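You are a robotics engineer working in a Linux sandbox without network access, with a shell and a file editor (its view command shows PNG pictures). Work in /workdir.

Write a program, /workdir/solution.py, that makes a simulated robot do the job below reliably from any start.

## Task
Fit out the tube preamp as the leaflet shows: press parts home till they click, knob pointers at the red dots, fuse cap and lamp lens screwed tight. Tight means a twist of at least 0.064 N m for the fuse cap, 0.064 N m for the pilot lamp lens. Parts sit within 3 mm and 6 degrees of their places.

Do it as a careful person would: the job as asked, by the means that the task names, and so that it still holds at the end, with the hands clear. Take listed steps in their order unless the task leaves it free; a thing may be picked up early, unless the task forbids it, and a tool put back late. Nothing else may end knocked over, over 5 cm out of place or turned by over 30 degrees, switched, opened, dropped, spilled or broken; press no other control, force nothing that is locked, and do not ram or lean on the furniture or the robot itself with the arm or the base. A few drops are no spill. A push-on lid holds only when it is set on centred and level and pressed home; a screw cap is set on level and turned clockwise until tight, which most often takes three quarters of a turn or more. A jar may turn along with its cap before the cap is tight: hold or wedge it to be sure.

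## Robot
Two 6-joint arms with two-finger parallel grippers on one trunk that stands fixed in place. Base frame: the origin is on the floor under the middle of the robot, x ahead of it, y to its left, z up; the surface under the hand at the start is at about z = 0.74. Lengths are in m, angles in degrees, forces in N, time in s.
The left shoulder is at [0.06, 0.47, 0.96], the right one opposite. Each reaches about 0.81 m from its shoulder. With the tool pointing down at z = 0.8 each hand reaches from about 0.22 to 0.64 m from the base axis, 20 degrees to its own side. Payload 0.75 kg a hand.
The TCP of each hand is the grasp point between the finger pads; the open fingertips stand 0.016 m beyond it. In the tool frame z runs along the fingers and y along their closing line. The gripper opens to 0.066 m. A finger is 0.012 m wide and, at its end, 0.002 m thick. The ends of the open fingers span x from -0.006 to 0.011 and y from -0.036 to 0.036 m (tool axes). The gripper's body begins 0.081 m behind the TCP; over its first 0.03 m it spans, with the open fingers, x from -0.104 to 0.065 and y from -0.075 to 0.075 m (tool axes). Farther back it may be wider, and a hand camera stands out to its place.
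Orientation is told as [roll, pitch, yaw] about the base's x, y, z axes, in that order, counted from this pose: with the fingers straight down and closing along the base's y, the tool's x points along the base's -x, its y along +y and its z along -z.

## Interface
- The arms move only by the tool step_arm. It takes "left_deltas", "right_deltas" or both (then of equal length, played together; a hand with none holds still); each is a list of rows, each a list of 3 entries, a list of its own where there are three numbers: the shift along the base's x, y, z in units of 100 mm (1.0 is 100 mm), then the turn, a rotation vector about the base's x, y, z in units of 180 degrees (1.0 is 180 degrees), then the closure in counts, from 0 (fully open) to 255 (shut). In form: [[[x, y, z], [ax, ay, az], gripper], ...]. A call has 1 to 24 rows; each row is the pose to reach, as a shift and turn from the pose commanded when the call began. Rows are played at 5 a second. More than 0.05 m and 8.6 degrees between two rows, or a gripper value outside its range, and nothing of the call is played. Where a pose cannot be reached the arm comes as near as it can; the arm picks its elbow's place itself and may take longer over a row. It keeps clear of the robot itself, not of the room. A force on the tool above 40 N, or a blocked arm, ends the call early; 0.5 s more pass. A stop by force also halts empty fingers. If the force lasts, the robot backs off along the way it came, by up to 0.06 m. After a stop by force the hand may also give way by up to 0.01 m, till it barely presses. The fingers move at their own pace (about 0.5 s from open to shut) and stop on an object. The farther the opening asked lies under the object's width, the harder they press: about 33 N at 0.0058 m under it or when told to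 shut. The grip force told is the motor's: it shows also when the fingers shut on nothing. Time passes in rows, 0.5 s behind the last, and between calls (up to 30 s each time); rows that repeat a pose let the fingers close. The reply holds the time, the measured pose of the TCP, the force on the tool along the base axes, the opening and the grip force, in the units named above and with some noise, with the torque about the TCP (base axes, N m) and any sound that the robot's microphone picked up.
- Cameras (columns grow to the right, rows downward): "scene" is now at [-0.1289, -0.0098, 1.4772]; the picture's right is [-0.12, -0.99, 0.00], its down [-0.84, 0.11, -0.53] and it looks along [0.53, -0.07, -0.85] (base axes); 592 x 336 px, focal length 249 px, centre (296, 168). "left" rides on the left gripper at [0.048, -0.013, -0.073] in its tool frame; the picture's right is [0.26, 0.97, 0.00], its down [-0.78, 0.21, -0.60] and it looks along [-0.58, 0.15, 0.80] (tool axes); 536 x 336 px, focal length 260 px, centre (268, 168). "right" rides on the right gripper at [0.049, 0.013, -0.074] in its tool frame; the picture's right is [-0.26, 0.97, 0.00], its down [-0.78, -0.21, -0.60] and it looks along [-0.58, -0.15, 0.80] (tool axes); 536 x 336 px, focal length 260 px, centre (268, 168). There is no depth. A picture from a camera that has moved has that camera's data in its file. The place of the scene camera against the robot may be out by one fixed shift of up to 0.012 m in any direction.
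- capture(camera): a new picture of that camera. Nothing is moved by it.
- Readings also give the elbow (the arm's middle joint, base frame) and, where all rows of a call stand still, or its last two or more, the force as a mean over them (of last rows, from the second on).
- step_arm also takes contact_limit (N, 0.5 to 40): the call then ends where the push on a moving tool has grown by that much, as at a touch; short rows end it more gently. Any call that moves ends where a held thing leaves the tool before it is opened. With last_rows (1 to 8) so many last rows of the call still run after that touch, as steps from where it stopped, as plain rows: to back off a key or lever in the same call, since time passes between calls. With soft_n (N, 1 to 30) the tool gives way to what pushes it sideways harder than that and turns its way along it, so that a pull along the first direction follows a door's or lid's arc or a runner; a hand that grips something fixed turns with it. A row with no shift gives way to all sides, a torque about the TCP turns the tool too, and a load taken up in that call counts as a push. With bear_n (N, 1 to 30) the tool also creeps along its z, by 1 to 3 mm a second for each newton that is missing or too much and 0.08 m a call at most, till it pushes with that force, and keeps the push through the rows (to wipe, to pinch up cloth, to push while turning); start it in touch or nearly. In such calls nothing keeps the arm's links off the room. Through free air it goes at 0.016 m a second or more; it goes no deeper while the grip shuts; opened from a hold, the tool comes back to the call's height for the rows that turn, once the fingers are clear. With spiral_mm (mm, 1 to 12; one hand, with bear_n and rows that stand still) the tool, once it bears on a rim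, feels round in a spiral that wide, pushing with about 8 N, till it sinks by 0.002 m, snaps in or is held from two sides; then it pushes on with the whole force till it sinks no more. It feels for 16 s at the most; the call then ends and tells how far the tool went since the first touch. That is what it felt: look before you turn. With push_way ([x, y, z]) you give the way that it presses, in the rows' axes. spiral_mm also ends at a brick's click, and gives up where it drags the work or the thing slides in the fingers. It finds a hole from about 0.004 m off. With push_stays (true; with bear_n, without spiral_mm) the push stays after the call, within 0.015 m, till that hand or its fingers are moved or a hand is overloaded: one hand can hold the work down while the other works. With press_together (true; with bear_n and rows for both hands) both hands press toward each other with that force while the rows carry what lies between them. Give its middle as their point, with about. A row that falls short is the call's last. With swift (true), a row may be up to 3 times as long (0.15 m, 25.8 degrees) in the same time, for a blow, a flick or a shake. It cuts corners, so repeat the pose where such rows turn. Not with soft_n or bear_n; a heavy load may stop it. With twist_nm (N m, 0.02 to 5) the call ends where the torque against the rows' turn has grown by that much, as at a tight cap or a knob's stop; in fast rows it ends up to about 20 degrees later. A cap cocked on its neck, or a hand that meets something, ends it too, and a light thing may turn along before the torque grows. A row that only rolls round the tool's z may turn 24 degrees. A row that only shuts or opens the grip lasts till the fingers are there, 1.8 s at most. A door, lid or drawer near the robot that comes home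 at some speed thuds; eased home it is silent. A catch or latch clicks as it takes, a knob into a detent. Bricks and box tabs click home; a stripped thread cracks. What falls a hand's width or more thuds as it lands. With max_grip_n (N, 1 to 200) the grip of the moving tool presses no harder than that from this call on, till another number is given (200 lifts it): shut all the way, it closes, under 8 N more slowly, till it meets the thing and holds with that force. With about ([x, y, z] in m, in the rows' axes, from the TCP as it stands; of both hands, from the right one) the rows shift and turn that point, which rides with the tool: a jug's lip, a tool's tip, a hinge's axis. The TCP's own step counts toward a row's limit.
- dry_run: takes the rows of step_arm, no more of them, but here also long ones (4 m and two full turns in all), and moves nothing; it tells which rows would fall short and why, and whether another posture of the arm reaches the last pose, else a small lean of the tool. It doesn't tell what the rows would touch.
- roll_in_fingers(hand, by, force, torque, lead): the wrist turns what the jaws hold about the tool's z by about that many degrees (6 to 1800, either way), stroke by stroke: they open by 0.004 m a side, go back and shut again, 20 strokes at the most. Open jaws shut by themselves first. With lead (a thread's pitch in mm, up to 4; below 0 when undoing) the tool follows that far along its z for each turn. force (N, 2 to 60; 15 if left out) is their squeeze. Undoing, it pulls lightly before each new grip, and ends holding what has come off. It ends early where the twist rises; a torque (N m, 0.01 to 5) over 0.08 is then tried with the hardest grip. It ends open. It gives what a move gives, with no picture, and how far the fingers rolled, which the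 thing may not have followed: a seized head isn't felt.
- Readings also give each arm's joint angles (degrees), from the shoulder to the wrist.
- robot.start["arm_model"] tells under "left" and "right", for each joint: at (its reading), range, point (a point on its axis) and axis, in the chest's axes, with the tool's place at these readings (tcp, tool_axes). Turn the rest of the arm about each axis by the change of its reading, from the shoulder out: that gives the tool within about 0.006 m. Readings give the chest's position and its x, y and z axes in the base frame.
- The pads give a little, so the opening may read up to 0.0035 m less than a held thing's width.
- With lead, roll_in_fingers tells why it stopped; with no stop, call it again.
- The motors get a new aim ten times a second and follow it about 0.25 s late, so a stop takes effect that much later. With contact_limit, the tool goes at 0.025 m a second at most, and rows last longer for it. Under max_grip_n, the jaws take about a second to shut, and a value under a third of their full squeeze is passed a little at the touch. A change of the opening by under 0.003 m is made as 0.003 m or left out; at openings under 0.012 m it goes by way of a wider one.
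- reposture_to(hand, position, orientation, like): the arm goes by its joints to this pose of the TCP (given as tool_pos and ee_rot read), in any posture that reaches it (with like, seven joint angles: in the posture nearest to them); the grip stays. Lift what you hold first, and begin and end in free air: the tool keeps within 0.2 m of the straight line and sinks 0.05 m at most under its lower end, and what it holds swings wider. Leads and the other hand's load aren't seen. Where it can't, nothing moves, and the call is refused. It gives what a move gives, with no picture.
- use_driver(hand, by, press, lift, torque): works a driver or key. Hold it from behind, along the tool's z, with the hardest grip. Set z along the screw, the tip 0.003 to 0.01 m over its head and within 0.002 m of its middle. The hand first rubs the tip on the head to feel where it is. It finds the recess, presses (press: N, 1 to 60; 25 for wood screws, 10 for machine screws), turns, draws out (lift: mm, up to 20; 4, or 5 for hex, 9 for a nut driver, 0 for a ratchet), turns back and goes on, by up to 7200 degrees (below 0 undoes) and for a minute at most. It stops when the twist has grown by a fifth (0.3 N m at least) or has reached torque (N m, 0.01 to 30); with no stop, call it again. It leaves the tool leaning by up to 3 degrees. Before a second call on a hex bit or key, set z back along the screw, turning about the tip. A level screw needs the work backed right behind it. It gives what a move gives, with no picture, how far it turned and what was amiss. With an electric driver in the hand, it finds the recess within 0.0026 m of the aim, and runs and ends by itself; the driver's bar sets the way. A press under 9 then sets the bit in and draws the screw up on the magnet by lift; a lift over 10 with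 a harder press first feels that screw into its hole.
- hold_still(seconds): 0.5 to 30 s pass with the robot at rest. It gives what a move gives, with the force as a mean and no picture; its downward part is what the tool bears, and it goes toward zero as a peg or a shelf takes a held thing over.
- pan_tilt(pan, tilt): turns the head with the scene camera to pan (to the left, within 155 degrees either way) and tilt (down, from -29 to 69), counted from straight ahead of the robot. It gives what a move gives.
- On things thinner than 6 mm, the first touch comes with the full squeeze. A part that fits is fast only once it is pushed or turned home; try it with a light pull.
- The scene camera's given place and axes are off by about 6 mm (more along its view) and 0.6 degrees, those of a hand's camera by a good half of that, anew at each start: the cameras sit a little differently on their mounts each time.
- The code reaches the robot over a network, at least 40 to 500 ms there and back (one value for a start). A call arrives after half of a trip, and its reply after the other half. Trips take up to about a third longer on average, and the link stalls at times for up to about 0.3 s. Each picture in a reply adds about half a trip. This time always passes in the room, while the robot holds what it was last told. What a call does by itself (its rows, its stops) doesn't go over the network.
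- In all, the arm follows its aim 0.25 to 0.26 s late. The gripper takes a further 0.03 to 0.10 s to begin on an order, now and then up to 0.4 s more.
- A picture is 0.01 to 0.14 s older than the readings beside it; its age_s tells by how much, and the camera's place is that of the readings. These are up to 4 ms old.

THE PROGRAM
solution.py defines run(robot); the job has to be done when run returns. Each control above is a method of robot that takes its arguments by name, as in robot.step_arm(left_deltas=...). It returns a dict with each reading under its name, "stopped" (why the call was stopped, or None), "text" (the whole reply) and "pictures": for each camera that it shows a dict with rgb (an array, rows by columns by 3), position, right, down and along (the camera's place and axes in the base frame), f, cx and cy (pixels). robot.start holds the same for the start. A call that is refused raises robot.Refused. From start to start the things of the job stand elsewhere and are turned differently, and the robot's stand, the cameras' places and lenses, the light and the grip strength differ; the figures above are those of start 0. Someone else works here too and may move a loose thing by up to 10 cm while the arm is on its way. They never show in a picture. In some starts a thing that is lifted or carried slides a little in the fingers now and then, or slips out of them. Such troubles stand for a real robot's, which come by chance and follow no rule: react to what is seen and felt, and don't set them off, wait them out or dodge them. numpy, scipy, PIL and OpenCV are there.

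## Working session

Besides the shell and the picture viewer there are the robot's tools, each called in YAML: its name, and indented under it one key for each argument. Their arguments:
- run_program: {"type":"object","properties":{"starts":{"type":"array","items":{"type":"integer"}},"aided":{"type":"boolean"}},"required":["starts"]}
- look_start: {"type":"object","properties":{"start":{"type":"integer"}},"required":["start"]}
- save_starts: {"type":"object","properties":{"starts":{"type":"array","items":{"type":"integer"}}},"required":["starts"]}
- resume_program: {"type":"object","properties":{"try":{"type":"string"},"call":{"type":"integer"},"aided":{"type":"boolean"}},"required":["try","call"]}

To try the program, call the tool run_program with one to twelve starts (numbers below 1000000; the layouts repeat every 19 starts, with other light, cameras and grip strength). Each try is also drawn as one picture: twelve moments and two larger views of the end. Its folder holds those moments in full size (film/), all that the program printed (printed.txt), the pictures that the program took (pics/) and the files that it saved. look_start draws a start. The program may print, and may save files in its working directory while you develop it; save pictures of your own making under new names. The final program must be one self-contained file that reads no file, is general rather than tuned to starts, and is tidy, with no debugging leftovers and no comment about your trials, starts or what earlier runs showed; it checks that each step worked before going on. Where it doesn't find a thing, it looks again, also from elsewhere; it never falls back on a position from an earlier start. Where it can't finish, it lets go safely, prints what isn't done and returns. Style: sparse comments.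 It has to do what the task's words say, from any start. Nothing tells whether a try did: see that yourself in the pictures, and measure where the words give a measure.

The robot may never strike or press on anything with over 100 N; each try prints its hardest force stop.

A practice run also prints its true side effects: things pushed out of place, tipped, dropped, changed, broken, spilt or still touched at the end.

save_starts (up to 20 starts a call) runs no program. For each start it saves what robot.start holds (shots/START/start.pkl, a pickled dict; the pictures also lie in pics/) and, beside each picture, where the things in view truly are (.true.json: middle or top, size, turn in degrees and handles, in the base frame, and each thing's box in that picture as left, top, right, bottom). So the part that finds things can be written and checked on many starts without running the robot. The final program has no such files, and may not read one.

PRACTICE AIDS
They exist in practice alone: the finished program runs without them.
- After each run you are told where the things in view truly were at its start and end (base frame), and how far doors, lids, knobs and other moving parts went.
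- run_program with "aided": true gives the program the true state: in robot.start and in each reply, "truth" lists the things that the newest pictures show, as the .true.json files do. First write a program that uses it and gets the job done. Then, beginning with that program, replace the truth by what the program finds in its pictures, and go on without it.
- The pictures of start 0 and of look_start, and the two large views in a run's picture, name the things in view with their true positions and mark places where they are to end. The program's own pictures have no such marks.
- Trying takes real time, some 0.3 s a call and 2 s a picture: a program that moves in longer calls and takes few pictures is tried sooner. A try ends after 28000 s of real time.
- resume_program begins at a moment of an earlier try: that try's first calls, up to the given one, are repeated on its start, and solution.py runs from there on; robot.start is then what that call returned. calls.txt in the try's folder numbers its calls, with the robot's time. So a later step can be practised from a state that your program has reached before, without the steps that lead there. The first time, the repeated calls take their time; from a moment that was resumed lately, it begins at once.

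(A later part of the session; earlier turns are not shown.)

```bash
cd /workdir && sed -n 1,620p solution.py
```

```text
"""Fits out the tube preamp with two arms, guided by the hand cameras."""
from collections import namedtuple
from functools import cache
from itertools import combinations, count, permutations, product

import cv2
import numpy as np
from scipy.spatial.transform import Rotation

MM = 0.001
DEG = np.pi / 180
UP = np.array([0.0, 0.0, 1.0])
TOOL_DOWN = np.diag([-1.0, 1.0, -1.0])
# Heights that a part can stand at, from the top of the chassis: table, mat, the rack's holes, the rack, that top.
TABLE, MAT, HOLES, RACK, PLATE = MM * np.array([-62, -50, -43, -36, 0])


class Trouble(Exception):
    """The job cannot go on."""


class Mishap(Trouble):
    """A step went wrong and can be tried again."""


# ---------------------------------------------------------------- geometry

def pose(R=None, p=(0, 0, 0)):
    T = np.eye(4)
    if R is not None:
        T[:3, :3] = R
    T[:3, 3] = p
    return T


def inv(T):
    return pose(T[:3, :3].T, -T[:3, :3].T @ T[:3, 3])


def rot(v):
    return cv2.Rodrigues(np.asarray(v, float))[0]


def rotvec(R):
    return Rotation.from_matrix(R[:3, :3]).as_rotvec()


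def screw(v):
    return pose(rot(v[3:6]), v[:3])


def screws(V):
    T = np.tile(np.eye(4), (len(V), 1, 1))
    T[:, :3, :3], T[:, :3, 3] = Rotation.from_rotvec(V[:, 3:]).as_matrix(), V[:, :3]
    return T


def unscrew(T):
    return np.r_[T[:3, 3], rotvec(T)]


def apply(T, X):
    return np.asarray(X) @ T[:3, :3].T + T[:3, 3]


def norm(v):
    return np.linalg.norm(v, axis=-1)


def unit(v):
    return v / np.maximum(norm(v), 1e-12)[..., None]


def raised(T, dz):
    return pose(T[:3, :3], T[:3, 3] + UP * dz)


def leaning(heading, tilt, roll=0.0):
    """Tool axes with the fingers leaning from straight down toward a heading (degrees)."""
    return Rotation.from_euler('ZYZ', [heading, -tilt, roll], degrees=True).as_matrix() @ TOOL_DOWN


def blend(A, B, t):
    return pose(rot(t * rotvec(B @ inv(A))) @ A[:3, :3], A[:3, 3] + t * (B[:3, 3] - A[:3, 3]))


def turn_between(a, b):
    axis = np.cross(a, b)
    return rot(unit(axis) * np.arctan2(norm(axis), a @ b))


def adjust(misfit, doubt, x=None, soft=1.0, rounds=8):
    """Robust least squares for x, which is expected within doubt of zero. Gives x and its information."""
    doubt = np.asarray(doubt, float)
    u = np.zeros(len(doubt)) if x is None else x / doubt
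    for _ in range(rounds):
        error = misfit(u * doubt)
        J = np.array([misfit((u + step) * doubt) - error for step in 1e-4 * np.eye(len(u))]).T / 1e-4
        weighted = J.T / (1 + (error / soft) ** 2)
        information = weighted @ J + np.eye(len(u))
        step = np.linalg.solve(information, -weighted @ error - u)
        u = u + step
        if step @ information @ step < 0.01:
            break
    return u * doubt, information / np.outer(doubt, doubt)


class Chain:
    """Kinematics of one arm."""
    JOINTS = [0, 1, 3, 4, 5, 6]

    def __init__(self, start, side):
        model = start['arm_model'][side]
        chest = pose(np.array(start['chest axes']).T, start['chest position'])
        self.zero = np.radians(model['at'])[self.JOINTS]
        self.limits = np.radians(model['range'])[self.JOINTS] + [DEG, -DEG]
        self.limits[2, 0] = 20 * DEG
        self.points = apply(chest, np.array(model['point'])[self.JOINTS])
        self.axes = unit(np.array(model['axis'])[self.JOINTS] @ chest[:3, :3].T)
        axes = Rotation.from_matrix(np.array(model['tool_axes']).T).as_matrix()
        self.tool = chest @ pose(axes, model['tcp'])

    def forward(self, q, jacobian=False):
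        T, points, axes = np.eye(4), [], []
        for point, axis, angle in zip(self.points, self.axes, q - self.zero):
            points.append(T[:3, :3] @ point + T[:3, 3])
            axes.append(T[:3, :3] @ axis)
            R = rot(axis * angle)
            T = T @ pose(R, point - R @ point)
        T = T @ self.tool
        if not jacobian:
            return T
        return T, np.vstack([np.cross(axes, T[:3, 3] - np.array(points)).T, np.array(axes).T])

    def inverse(self, goal, q, limited=True):
        for _ in range(40):
            T, J = self.forward(q, True)
            error = np.r_[goal[:3, 3] - T[:3, 3], rotvec(goal @ inv(T))]
            if np.abs(error).max() < 2e-6:
                return q
            step = np.linalg.solve(J.T @ J + 1e-6 * np.eye(6), J.T @ error)
            q = q + step * min(1.0, 0.35 / np.abs(step).max())
            if limited:
                q = np.clip(q, *self.limits.T)
        return None


# ---------------------------------------------------------------- pictures

class Shot:
    """A picture with the pose of its camera in the frame of the chassis."""

    def __init__(self, picture, camera):
        self.rgb = np.asarray(picture['rgb'], np.float32)
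        self.focal = picture['f']
        self.centre = np.array([picture['cx'], picture['cy']]) - 0.5
        self.size = np.array(self.rgb.shape[1::-1])
        self.camera = camera
        self.free = np.ones(self.rgb.shape[:2], np.float32)
        self.blurs = {}

    def project(self, X, camera=None):
        camera = self.camera if camera is None else camera
        Y = (X - camera[:3, 3]) @ camera[:3, :3]
        return Y[..., :2] / np.maximum(Y[..., 2:], MM) * self.focal + self.centre

    def ground(self, uv, z=0.0):
        rays = np.c_[(uv - self.centre) / self.focal, np.ones(len(uv))] @ self.camera[:3, :3].T
        return self.camera[:3, 3] + rays * (z - self.camera[2, 3]) / np.minimum(rays[:, 2:], -1e-3)

    def blurred(self, sigma):
        if sigma not in self.blurs:
            self.blurs[sigma] = cv2.GaussianBlur(self.rgb, (0, 0), sigma)
        return self.blurs[sigma]

    def grain(self, sigma):
        """Direction of the edges at each pixel, with and without their sense, nearly free of their contrast."""
        if ('grain', sigma) not in self.blurs:
            light = np.log(self.blurred(0.7) + 20)
            slope = cv2.Sobel(light, -1, 1, 0, scale=1 / 8) + 1j * cv2.Sobel(light, -1, 0, 1, scale=1 / 8)
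            slope = np.take_along_axis(slope, abs(slope).argmax(2)[..., None], 2)
            way = slope / (abs(slope) + 1e-6)
            grain = np.dstack([way, way ** 2]) * abs(slope) / (abs(slope) + 0.04) * self.free[..., None]
            grain = np.float32(np.dstack([grain.real, grain.imag]))
            self.blurs['grain', sigma] = cv2.GaussianBlur(grain, (0, 0), sigma)
        return self.blurs['grain', sigma]

    def sample(self, uv, image=None, how=cv2.INTER_CUBIC):
        image = self.rgb if image is None else image
        flat = uv.reshape(-1, 2).astype(np.float32)
        grid = np.resize(flat, (len(flat) // 256 + 1, 256, 2))
        values = cv2.remap(image, grid, None, how, borderMode=cv2.BORDER_REPLICATE)
        return values.reshape(-1, *image.shape[2:])[:len(flat)].reshape(uv.shape[:-1] + image.shape[2:])

    def shows(self, uv, margin=1.0):
        inside = ((uv > margin) & (uv < self.size - 1 - margin)).all(-1)
        return inside & (self.sample(uv, self.free, cv2.INTER_NEAREST) > 0)


def camera_pose(picture):
    axes = np.c_[picture['right'], picture['down'], picture['along']]
    return pose(Rotation.from_matrix(axes).as_matrix(), picture['position'])


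# The chassis frame has its origin in the middle of the top plate, x away from the robot.
# Printed marks as x, y and half sizes: four red dots, the dial ticks, then the words.
SHAFTS = (128, 78, 20, -30)
MARKS = MM * np.array(
    [(-40.5, y, 2.8, 2.8) for y in SHAFTS]
    + [(-62 + 20 * np.cos(a * DEG), y + 20 * np.sin(a * DEG), 1.1, 1.1)
       for y in SHAFTS for a in (45, 90, 135, -45, -90, -135)]
    + [(35.29, 116.87, 2.7, 14), (35.29, 51.98, 2.7, 14), (35.35, -21.41, 2.5, 17.1),
       (-19.86, 128.59, 2.9, 4.9), (-19.84, 78.42, 2.9, 4.9), (-19.67, 28.13, 2.9, 4.9),
       (-19.82, -21.88, 2.9, 4.9), (-85.42, 129.05, 2.9, 13.2), (-85.62, 79.77, 2.9, 16.4),
       (-85.35, 20.88, 2.9, 13.1), (-85.6, -28.8, 2.9, 16.4), (-85.09, -83.21, 2.9, 14.7),
       (-85.52, -129.98, 2.9, 16.9)])
MARK_POINTS = np.c_[MARKS[:, :2], np.zeros(len(MARKS))]
DOTS = 28


def mark_centre(shot, camera, mark):
    """Where the ink of a printed mark is centred in the picture, if it stands free."""
    middle = np.r_[mark[:2], 0]
    if np.abs(shot.project(middle, camera) / shot.size - 0.5).max() > 0.5:
        return None
    pixel = norm(middle - camera[:3, 3]) / shot.focal
    pad, step = max(2.2 * MM, 3 * pixel), min(0.6 * pixel, 0.4 * MM)
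    x, y = np.meshgrid(*[np.linspace(-h - pad, h + pad, int(2 * (h + pad) / step) + 1) for h in mark[2:]])
    X = np.stack([x, y, 0 * x], -1) + middle
    uv = shot.project(X, camera)
    if np.abs(uv / (shot.size - 1) - 0.5).max() > 0.5:
        return None
    green = shot.sample(uv, shot.blurred(0.5))[..., 1]
    border = np.ones(green.shape, bool)
    border[1:-1, 1:-1] = False
    plane = np.stack([0 * x + 1, x, y], -1)
    paint = plane @ np.linalg.lstsq(plane[border], green[border], rcond=None)[0]
    if paint.min() < 70:
        return None
    ink = 1 - green / paint
    if ink.max() < 0.11 or np.abs(ink[border]).max() > 0.3 * ink.max() + 0.02:
        return None
    weight = np.maximum(ink - 0.15 * ink.max() - 0.015, 0)
    centre = (X * weight[..., None]).sum((0, 1)) / weight.sum()
    spread = np.sqrt(((X - centre) ** 2 * weight[..., None]).sum((0, 1)) / weight.sum())
    return shot.project(centre, camera) if spread[1] > 0.45 * mark[3] - 0.5 * MM else None


def fit_camera(shot, camera, X, uv, doubt, soft=2.0):
    """Camera pose that brings X onto uv, and its information matrix."""
    v, information = adjust(lambda v: (shot.project(X, shot.camera @ screw(v)) - uv).ravel() / 0.25,
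                            np.repeat(doubt, 3), unscrew(inv(shot.camera) @ camera), soft)
    return shot.camera @ screw(v), information


def match_marks(shot, camera, doubt):
    """Which marks agree with the refined camera pose, that pose, and its information."""
    for soft in (8, 2):
        centres = [mark_centre(shot, camera, mark) for mark in MARKS]
        seen = np.array([k for k, centre in enumerate(centres) if centre is not None])
        if not len(seen):
            return seen, camera, None
        uv = np.array([centres[k] for k in seen])
        camera, information = fit_camera(shot, camera, MARK_POINTS[seen], uv, doubt, soft)
    return seen[norm(shot.project(MARK_POINTS[seen], camera) - uv) < 0.7], camera, information


def correct_camera(shot):
    """The camera pose as the marks show it, where it is known within a few millimetres; or None."""
    best, found = 2, None
    for way in (0, 1, -1, 1j, -1j, 1 + 1j, 1 - 1j, -1 + 1j, -1 - 1j):
        guess = pose(None, 2.2 * MM * np.array([way.real, way.imag, 0])) @ shot.camera
        seen, camera, _ = match_marks(shot, guess, (1.0 * MM, 0.3 * DEG))
        worth = len(seen) + 2 * (seen >= DOTS).sum()
        if worth > best:
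            best, found = worth, camera
        if best > 5:
            break
    return found


def find_marks(shot):
    """As match_marks, for a camera whose pose is known only roughly."""
    doubt = (0.02, 0.15)
    paint = cv2.morphologyEx(shot.blurred(0.5), cv2.MORPH_CLOSE, np.ones((21, 21), np.uint8))
    ink = 1 - shot.blurred(0.5) / np.maximum(paint, 1)
    blobs, labels, stats, uv = cv2.connectedComponentsWithStats(np.uint8((ink[..., 1] > 0.17) & (paint[..., 1] > 100)))
    r, g = (np.bincount(labels.ravel(), ink[..., k].ravel(), blobs) for k in range(2))
    small = stats[:, 2:4].max(1) < 24
    uv, red = uv[small], ((r < 0.65 * g) & (stats[:, 4] > 6))[small]
    spots = shot.ground(uv)[:, :2] @ [1, 1j]
    dots = MARKS[:DOTS, :2] @ [1, 1j]
    unlike = (np.arange(DOTS) < 4)[:, None] != red
    guesses = []
    for i, j in permutations(np.nonzero(red & (abs(spots) < 0.3))[0], 2):
        for a, c in combinations(range(4), 2):
            k = (spots[i] - spots[j]) / (dots[a] - dots[c])
            if 0.7 < abs(k) < 1.4 and abs(np.angle(k)) < 0.4:
                gaps = abs((spots[i] + k * (dots - dots[a]))[:, None] - spots) + unlike
                votes = np.maximum(0, 1 - (gaps.min(1) / (7 * MM)) ** 2).sum()
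                guesses.append((votes, gaps.argmin(1), gaps.min(1) < 6 * MM))
    found = [match_marks(shot, shot.camera, doubt)]
    for _, nearest, good in sorted(guesses, key=lambda guess: -guess[0])[:5]:
        camera = shot.camera
        for soft, tolerance in ((200, 8), (12, 5), (6, 3), (3, 1.5)):
            if good.sum() >= 5:
                camera, _ = fit_camera(shot, camera, MARK_POINTS[:DOTS][good], uv[nearest[good]], doubt, soft)
                gaps = norm(shot.project(MARK_POINTS[:DOTS], camera)[:, None] - uv) + 99 * unlike
                nearest, good = gaps.argmin(1), gaps.min(1) < tolerance
        found.append(match_marks(shot, camera, doubt))
    return max(found, key=lambda match: len(match[0]))


def find_chassis(picture, height):
    """Rough pose of the chassis in the base frame, from its mint top and cream panel."""
    shot, cell = Shot(picture, camera_pose(picture)), 4 * MM
    xs, ys = np.arange(0.15, 0.95, cell), np.arange(-0.55, 0.55, cell)
    x, y = np.meshgrid(xs, ys, indexing='ij')
    r, g, b = np.moveaxis(shot.sample(shot.project(np.stack([x, y, 0 * x + height], -1))), -1, 0)
    plan = np.dstack([np.minimum(g, 1.25 * b) / 200, np.clip(4 * (g - r) / (g + 40), -0.6, 0.6)])
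    x, y = np.meshgrid(np.arange(-35, 36) * cell, np.arange(-50, 51) * cell, indexing='ij')
    best = (0.0, None)
    for yaw in np.radians(np.arange(-30, 31, 2)):
        u, v = (x * np.cos(yaw) + y * np.sin(yaw)) / MM, (y * np.cos(yaw) - x * np.sin(yaw)) / MM
        model = np.zeros(u.shape + (2,), np.float32) + np.float32([0.45, 0.0])
        model[(abs(u) < 95) & (abs(v) < 160)] = 0.8, 0.45
        model[(abs(u + 61) < 30) & (abs(v) < 156)] = 1.1, -0.05
        model[(abs(u - 62) < 38) & (abs(v + 110) < 40)] = 0.25, 0.0
        _, score, _, (j, i) = cv2.minMaxLoc(cv2.matchTemplate(np.float32(plan), model, cv2.TM_CCOEFF_NORMED))
        if score > best[0]:
            best = (score, pose(rot(UP * yaw), (xs[i + 35], ys[j + 50], height)))
    return best


# ---------------------------------------------------------------- outlines of round things

class Shape:
    """The visible lines of a solid of revolution, in mm above its foot.

    Walls are (z0, r0, z1, r1); rims are (z, r, halves) with 'n' for the near half, 'f' for the far one.
    """
    SAMPLES = 4

    def __init__(self, walls, rims):
        self.walls, self.rims = walls, rims

    def lines(self, eye):
        """Points and tangents, in short runs, for each place of the camera in the solid's frame."""
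        reach, bearing, height = norm(eye[:, :2])[:, None], np.arctan2(eye[:, 1:2], eye[:, :1]), eye[:, 2:]
        points, tangents = [], []

        def add(angle, r, z, *way):
            c, s = np.cos(angle), np.sin(angle)
            along, out, up = way
            points.append(np.stack(np.broadcast_arrays(r * c, r * s, z), -1))
            tangents.append(np.stack(np.broadcast_arrays(out * c - along * s, out * s + along * c, up + 0 * z), -1))

        def spread(runs):
            return (np.arange(runs * self.SAMPLES) + 0.5) / (runs * self.SAMPLES)

        for z0, r0, z1, r1 in np.reshape(self.walls, (-1, 4)) * MM:
            slope, t = (r1 - r0) / (z1 - z0), spread(max(1, round(np.hypot(z1 - z0, r1 - r0) / (7 * MM))))
            half = np.arccos(np.clip((r0 + slope * (height - z0)) / reach, -1, 1))
            for side in (-1, 1):
                add(bearing + side * half, r0 + t * (r1 - r0), z0 + t * (z1 - z0), 0, slope, 1)
        for z, r, halves in self.rims:
            half, t = np.arccos(np.clip(r * MM / reach, 0, 0.5)), 2 * spread(4) - 1
            for letter, angles in (('n', 0.9 * half * t), ('f', np.pi + (np.pi - half) * t)):
                if letter in halves:
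                    add(bearing + angles, r * MM, z * MM, 1, 0, 0)
        shape = (len(eye), -1, self.SAMPLES, 3)
        return np.concatenate(points, 1).reshape(shape), np.concatenate(tangents, 1).reshape(shape)

    @cache
    def skin(self, step=0.4 * MM):
        """Points and normals all over a hull that lies a millimetre outside the solid."""
        corners = np.r_[np.reshape(self.walls, (-1, 2)), [rim[:2] for rim in self.rims]] + [0, 1]
        corners = np.r_[corners, [(corners[:, 0].min(), 0), (corners[:, 0].max() + 1, 0)]]
        hull, points, normals = cv2.convexHull(np.float32(corners))[:, 0] * MM, [], []
        for a, b in zip(hull, np.roll(hull, -1, 0)):
            up, out = unit(b - a)[::-1] * [1, -1]
            for z, r in np.linspace(a, b, int(norm(b - a) / step) + 1, endpoint=False):
                angles = np.linspace(0, 2 * np.pi, int(2 * np.pi * r / step), endpoint=False)
                ring = np.c_[np.cos(angles), np.sin(angles), np.ones(len(angles))]
                points.append(ring * [r, r, z])
                normals.append(ring * [out, out, up])
        return np.concatenate(points), np.concatenate(normals)

    def drawn(self, shot, poses):
        """Own points, pixels and unit normals of the lines for each of the poses."""
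        R, p = poses[:, :3, :3], poses[:, :3, 3]
        own, tangents = self.lines(np.einsum('hji,hj->hi', R, shot.camera[:3, 3] - p))
        turned = R.transpose(0, 2, 1)[:, None]
        X = own @ turned + p[:, None, None]
        uv = shot.project(X)
        way = unit(shot.project(X + 0.1 * MM * tangents @ turned) - uv)
        return own, uv, way[..., ::-1] * [1, -1]


def outline_scores(shot, shape, poses, blur):
    """How well the picture's edges run along the lines (summed over runs), and how many runs are in view."""
    image, scores, counts = shot.blurred(blur), [], []
    for first in range(0, len(poses), 500):
        _, uv, normal = shape.drawn(shot, poses[first:first + 500])

        def change(way):
            ahead, behind = (shot.sample(uv + s * blur * way, image, cv2.INTER_LINEAR) for s in (1, -1))
            return norm((ahead - behind).mean(2))

        across, along = change(normal), change(normal[..., ::-1] * [1, -1])
        seen = shot.shows(uv).all(2)
        scores.append((seen * (across - along) / (across + along + 12)).sum(1))
        counts.append(seen.sum(1))
    return np.concatenate(scores), np.concatenate(counts)


def nearest_edges(shot, uv, normal, reach):
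    """For each run, the offset along its normal to the clearest edge nearby, and that edge's contrast."""
    steps = np.arange(-reach - 1, reach + 1.01, 0.25)
    profile = shot.sample(uv[:, :, None] + steps[:, None] * normal[:, :, None], shot.blurred(0.5)).mean(1)
    slope, steps = norm(profile[:, 4:] - profile[:, :-4]), steps[2:-2]
    peak = (slope[:, 1:-1] >= slope[:, :-2]) & (slope[:, 1:-1] > slope[:, 2:])
    merit = peak * slope[:, 1:-1] / (slope[:, 1:-1] + 30) * np.exp(-(steps[1:-1] / reach) ** 2)
    best = merit.argmax(1) + 1
    a, b, c = (slope[np.arange(len(best)), best + k] for k in (-1, 0, 1))
    shift = np.clip(0.5 * (a - c) / np.minimum(a - 2 * b + c, -1e-6), -1, 1)
    return steps[best] + 0.25 * shift, b * (merit.max(1) > 0) * shot.shows(uv).all(1)


class Kind:
    """A kind of part, with its sizes in mm.

    Tints are (z, r, red, green, blue, gloss) on the side of the viewer; a glossy one takes on the table's colour.
    """

    def __init__(self, name, count, radius, height, grip, width, walls, rims, tints, cup=([], [])):
        self.name, self.count, self.tints = name, count, np.array(tints, float)
        self.radius, self.height, self.grip, self.width = MM * np.array([radius, height, grip, width])
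        self.bare, self.shape = Shape(walls, rims), Shape(walls + cup[0], rims + cup[1])


TRANSFORMER = Kind('input transformer', 2, 18, 59, 31, 35, [(13, 17.6, 54, 17.6)],
                   [(59.2, 11.1, 'nf'), (8.4, 16.6, 'n')],
                   [(25, 17, 37, 49, 74, 0), (45, 17, 39, 55, 88, 0), (59, 5, 200, 194, 188, 0),
                    (58.5, 14.5, 57, 81, 135, 0)])
RECTIFIER = Kind('rectifier', 1, 16, 82, 44, 28.5,
                 [(8, 15.5, 26, 15.5), (30, 14.6, 66, 14.6), (70, 14.1, 75, 13.1), (75, 12.4, 80, 8.1)],
                 [(7.9, 15.5, 'n'), (28, 16, 'n'), (70.3, 14.8, 'n')],
                 [(15, 14, 44, 23, 12, 0), (22, 14, 49, 26, 14, 0), (40, 12, 73, 66, 60, 0), (55, 12, 53, 47, 42, 0)])
TUBE = Kind('small tube', 4, 10.5, 58, 27, 19.5,
            [(12, 10.3, 43, 10.3), (17, 7, 38, 7.5), (45, 10.6, 49, 9.1), (54, 1.7, 58, 1.2)],
            [(44.9, 10.3, 'n'), (50.1, 9.1, 'n'), (9.2, 10.4, 'n')],
            [(22, 7, 85, 72, 58, 0), (32, 7, 66, 55, 44, 0), (48, 8, 92, 76, 60, 0)])
SHIELD = Kind('tube shield', 4, 13, 63, 36, 24, [(14, 12.6, 60, 12.6)],
              [(63.1, 11.2, 'nf'), (63, 5.2, 'nf'), (60.6, 12.7, 'n'), (0, 13.2, 'n')],
              [(20, 12, 76, 80, 85, 1), (45, 12, 79, 80, 83, 1), (63, 8, 190, 185, 186, 0.3), (63, 1, 15, 14, 14, 0)])
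FUSE = Kind('fuse', 1, 3.2, 32, 25, 5.3, [(11, 3.1, 32, 3.1)], [(31.9, 3, 'nf'), (25.7, 3, 'n')],
            [(17, 3, 142, 133, 123, 0), (22, 3, 156, 146, 138, 0), (5, 9, 24, 27, 30, 0.2)],
            cup=([(1, 9, 9, 9.2)], [(10, 9.2, 'nf'), (0, 8.8, 'n')]))
CAP = Kind('fuse cap', 1, 10.5, 24, 15, 19.7, [(1, 10.3, 22, 10.3)], [(23.7, 9.9, 'nf'), (0.5, 10, 'n')],
           [(5, 10, 17, 20, 23, 0.3), (16, 10, 20, 22, 24, 0.3), (24, 5, 58, 54, 54, 0), (24, 0, 61, 57, 57, 0)])
LENS = Kind('lamp lens', 1, 10.5, 21, 11, 19.2, [(12, 8.6, 16, 7.9), (16, 8.2, 20, 5.4)],
            [(0.3, 9.9, 'n'), (12, 9.1, 'n'), (17.4, 7.6, 'f')],
            [(5, 10, 47, 54, 61, 0.9), (14, 8, 164, 95, 42, 0.2), (18, 5, 211, 130, 48, 0.3)])
GAIN = Kind('gain knob', 2, 16, 19, 15, 26.4, [(4, 14.3, 18, 13.5)], [(18.8, 13.5, 'nf'), (0.4, 15.7, 'n')],
            [(6, 14, 12, 12, 14, 0.3), (13, 14, 14, 14, 16, 0.4), (18.8, 9, 45, 42, 42, 0)])
LEVEL = Kind('level knob', 2, 14, 19, 15, 24, [(4, 11.7, 18, 11.6)], [(19.1, 11.7, 'nf'), (0.1, 13.8, 'n')],
             [(6, 12, 97, 24, 22, 0.4), (13, 12, 96, 25, 23, 0.45), (19, 7, 188, 64, 58, 0)])
KINDS = [TRANSFORMER, RECTIFIER, TUBE, SHIELD, FUSE, CAP, LENS, GAIN, LEVEL]


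def tint_scores(shot, kind, poses):
    """How well the picture's colours agree with the kind's (summed over tints), and how many are in view."""
    axis, way = poses[:, None, :3, 2], shot.camera[:3, 3] - poses[:, None, :3, 3]
    out = unit(way - axis * (way * axis).sum(2, keepdims=True))
    uv = shot.project(poses[:, None, :3, 3] + MM * (kind.tints[:, :1] * axis + kind.tints[:, 1:2] * out))
    tints = kind.tints[:, 2:5] + (poses[:, None, 2:3, 3] < TABLE + 6 * MM) * kind.tints[:, 5:] * [64, 28, 0]
    ratio = np.log((shot.sample(uv, shot.blurred(1.0), cv2.INTER_LINEAR) + 15) / (tints + 15))
    brighter = ratio.mean(2)
    unlike = (brighter / 0.4) ** 2 + ((ratio - brighter[..., None]) ** 2).sum(2) / 0.13 ** 2
    seen = shot.shows(uv)
    return (seen / (1 + unlike)).sum(1), seen.sum(1)


def likeness(shots, kind, poses, blur=None):
    """From 0 to 1, how much each pose looks like the kind: by colour and, with a blur, by outline too."""
    total, seen = np.sum([tint_scores(shot, kind, poses) for shot in shots], 0)
    colour = total / (seen + 0.3 * len(kind.tints))
    if blur is None:
        return colour
    total, seen = np.sum([outline_scores(shot, kind.shape, poses, blur) for shot in shots], 0)
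    return np.sqrt(colour * np.maximum(total, 0) / (seen + 5))


def shifted(T, shifts):
    poses = np.tile(T, (len(shifts), 1, 1))
    poses[:, :3, 3] += shifts
    return poses


def grid(half, step):
    """Level shifts within a square."""
    x, y = np.meshgrid(*[np.arange(-half, half + step / 2, step)] * 2)
    return np.c_[x.ravel(), y.ravel(), np.zeros(x.size)]


def fit_outline(shots, shape, T, doubt, reaches):
    """The shift from the pose T that lays the shape along the edges, and the share of its lines that agree."""
    shift, share = np.zeros(3), 0.0
    for reach in reaches:
        seen = []
        for shot in shots:
            own, uv, normal = (a[0] for a in shape.drawn(shot, shifted(T, [shift])))
            offset, contrast = nearest_edges(shot, uv, normal, reach)
            pixel = norm(T[:3, 3] + shift - shot.camera[:3, 3]) / shot.focal
            shown = shot.shows(uv).all(1)
            seen.append((shot, apply(T, own[shown]), (uv + offset[:, None, None] * normal)[shown], normal[shown],
                         (contrast / (contrast + 15))[shown], np.hypot(0.35, 0.25 * MM / pixel)))

        def errors(v):
            return np.concatenate([((shot.project(X + v) - uv) * normal).sum(2).mean(1) / scatter
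                                   for shot, X, uv, normal, _, scatter in seen])

        weight = np.concatenate([entry[4] for entry in seen])
        shift, _ = adjust(lambda v: errors(v) * weight, [doubt] * 3, shift, rounds=3)
        share = ((np.abs(errors(shift)) < 1.5) & (weight > 0.3)).sum() / (len(weight) + 3)
    return shift, share


def search(shots, kind, poses, most):
    """The likeliest distinct places of a kind among the poses, as (likeness, pose)."""
    poses = poses[np.argsort(-likeness(shots, kind, poses))[:400 * most]]
    scores, found = likeness(shots, kind, poses, 2.0), []
    while len(found) < most and scores.max() > 0.2:
        rough = poses[scores.argmax()]
        scores[norm(poses[:, :3, 3] - rough[:3, 3]) < kind.radius + 8 * MM] = 0
        nearby = shifted(rough, grid(4 * MM, MM))
        finer = likeness(shots, kind, nearby, 1.2)
        found.append((finer.max(), nearby[finer.argmax()]))
    return sorted(found, key=lambda entry: -entry[0])


def with_pointer(shot, kind, T):
    """The pose of a knob, turned about its axis so that x runs along the white pointer, if that shows."""
    if kind not in (GAIN, LEVEL):
        return T
    angles, offsets = np.radians(np.arange(0, 360, 2.0)), MM * np.arange(-4, 4.01, 0.25)
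    radii = np.linspace(2.5 * MM, kind.radius - 5.5 * MM, 7)

    def strip(angle):
        spots = np.exp(1j * angle)[..., None, None] * (radii[:, None] + 1j * offsets)
        uv = shot.project(apply(T, np.stack([spots.real, spots.imag, 0 * spots.real + kind.height], -1)))
        white = np.log(shot.sample(uv, shot.blurred(0.5))[..., 1] + 20)
        return white[..., 8:-8] - np.maximum(white[..., :-16], white[..., 16:])

    ridges = np.sort(strip(angles), 1)[:, :5].mean(1)
    angle = angles[ridges.max(1).argmax()]
    if ridges.max() < 0.12:
        return T
    for _ in range(3):
        ridge = strip(angle)
        weight = np.maximum(ridge - 0.4 * ridge.max(1, keepdims=True), 0) + 1e-6
        middles = weight @ offsets[8:-8] / weight.sum(1)
        angle = angle + np.polyfit(radii, middles, 1, w=np.sqrt(weight.sum(1)))[0]
    return T @ pose(rot(UP * angle))


class Imprint:
    """How a part looks from near by, fixed to its surface so that it can be found again in the fingers."""
    COARSE, FINE = 2.5, 0.8

    def __init__(self, shot, kind, T):
        points, normals = kind.bare.skin()
        uv = shot.project(apply(T, points))
        facing = ((apply(inv(T), shot.camera[:3, 3]) - points) * normals).sum(1) > 0
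        points, uv = (a[facing & shot.shows(uv)] for a in (points, uv))
        self.kind, self.spots = kind, {}
        for blur, cell in ((self.COARSE, 4), (self.FINE, 2)):
            spread = np.unique(np.round(uv / cell) @ [1, 1000], return_index=True)[1]
            grain = shot.sample(uv[spread], shot.grain(blur), cv2.INTER_LINEAR)
            best = np.argsort(-norm(grain))[:len(spread) // 2 + 50]
            self.spots[blur] = points[spread[best]], grain[best]

    def scores(self, shot, poses, blur):
        (points, then), scores = self.spots[blur], []
        for T in np.array_split(poses, len(poses) // 200 + 1):
            uv = shot.project(points @ T[:, :3, :3].transpose(0, 2, 1) + T[:, None, :3, 3])
            now, seen = shot.sample(uv, shot.grain(blur), cv2.INTER_LINEAR), shot.shows(uv)
            both, old, new = ((seen * (a * b).sum(-1)).sum(1) for a, b in ((now, then), (then, then), (now, now)))
            scores.append(both / np.sqrt(old * new + 1e-3))
        return np.concatenate(scores)

    def track(self, shot, pad, held, touched):
        """Pose of the part against the pads. It may have slid along its axis or, after a touch, pivoted."""
        firm, margin = (1.5, 0.03) if touched else (3, 0.08)
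        sight = unit(apply(inv(pad), shot.camera[:3, 3]) * [1, 0, 1])
        ways = np.array([np.r_[np.cross([0, 1, 0], sight) * MM, 0, 0, 0], np.r_[sight * 3 * MM, 0, 0, 0],
                         [0, 0, 0, 0, 3 * DEG, 0], [0, 0.7 * MM, 0, 0, 0, 0], [0, 0, 0, DEG, 0, 0]])

        def merit(steps, blur):
            V = steps @ ways
            cost = np.c_[V[:, :3] @ held[:3, :3] * [14 * firm, 14 * firm, 8], V[:, 3:] * [0.7, 0.25, 0] * firm]
            poses = pad @ screws(V) @ held
            total, seen = outline_scores(shot, self.kind.bare, poses, 0.6 + 0.5 * blur)
            return self.scores(shot, poses, blur) + (self.kind is not FUSE) * total / (seen + 2) - norm(cost)

        steps = np.mgrid[-14:15, -4:5, -7:8, 0:1, 0:1].reshape(5, -1).T
        best = steps[merit(steps, self.COARSE).argmax()]
        around = np.r_[np.mgrid[-1:2, -1:2, -1:2, 0:1, 0:1].reshape(5, -1).T, np.eye(5)[3:], -np.eye(5)[3:]]
        for size in np.repeat([0.6, 0.3, 0.15, 0.08], 4):
            merits = merit(best + size * around, self.FINE)
            best = best + size * around[merits.argmax()]
        unmoved = merit(np.zeros((1, 5)), self.FINE)[0]
        return screw(best @ ways) @ held if merits.max() > unmoved + margin else held


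# ---------------------------------------------------------------- arms

OPEN = 0.066
SHOULDER, ELBOW = np.arange(6) == 1, np.arange(6) == 2
```

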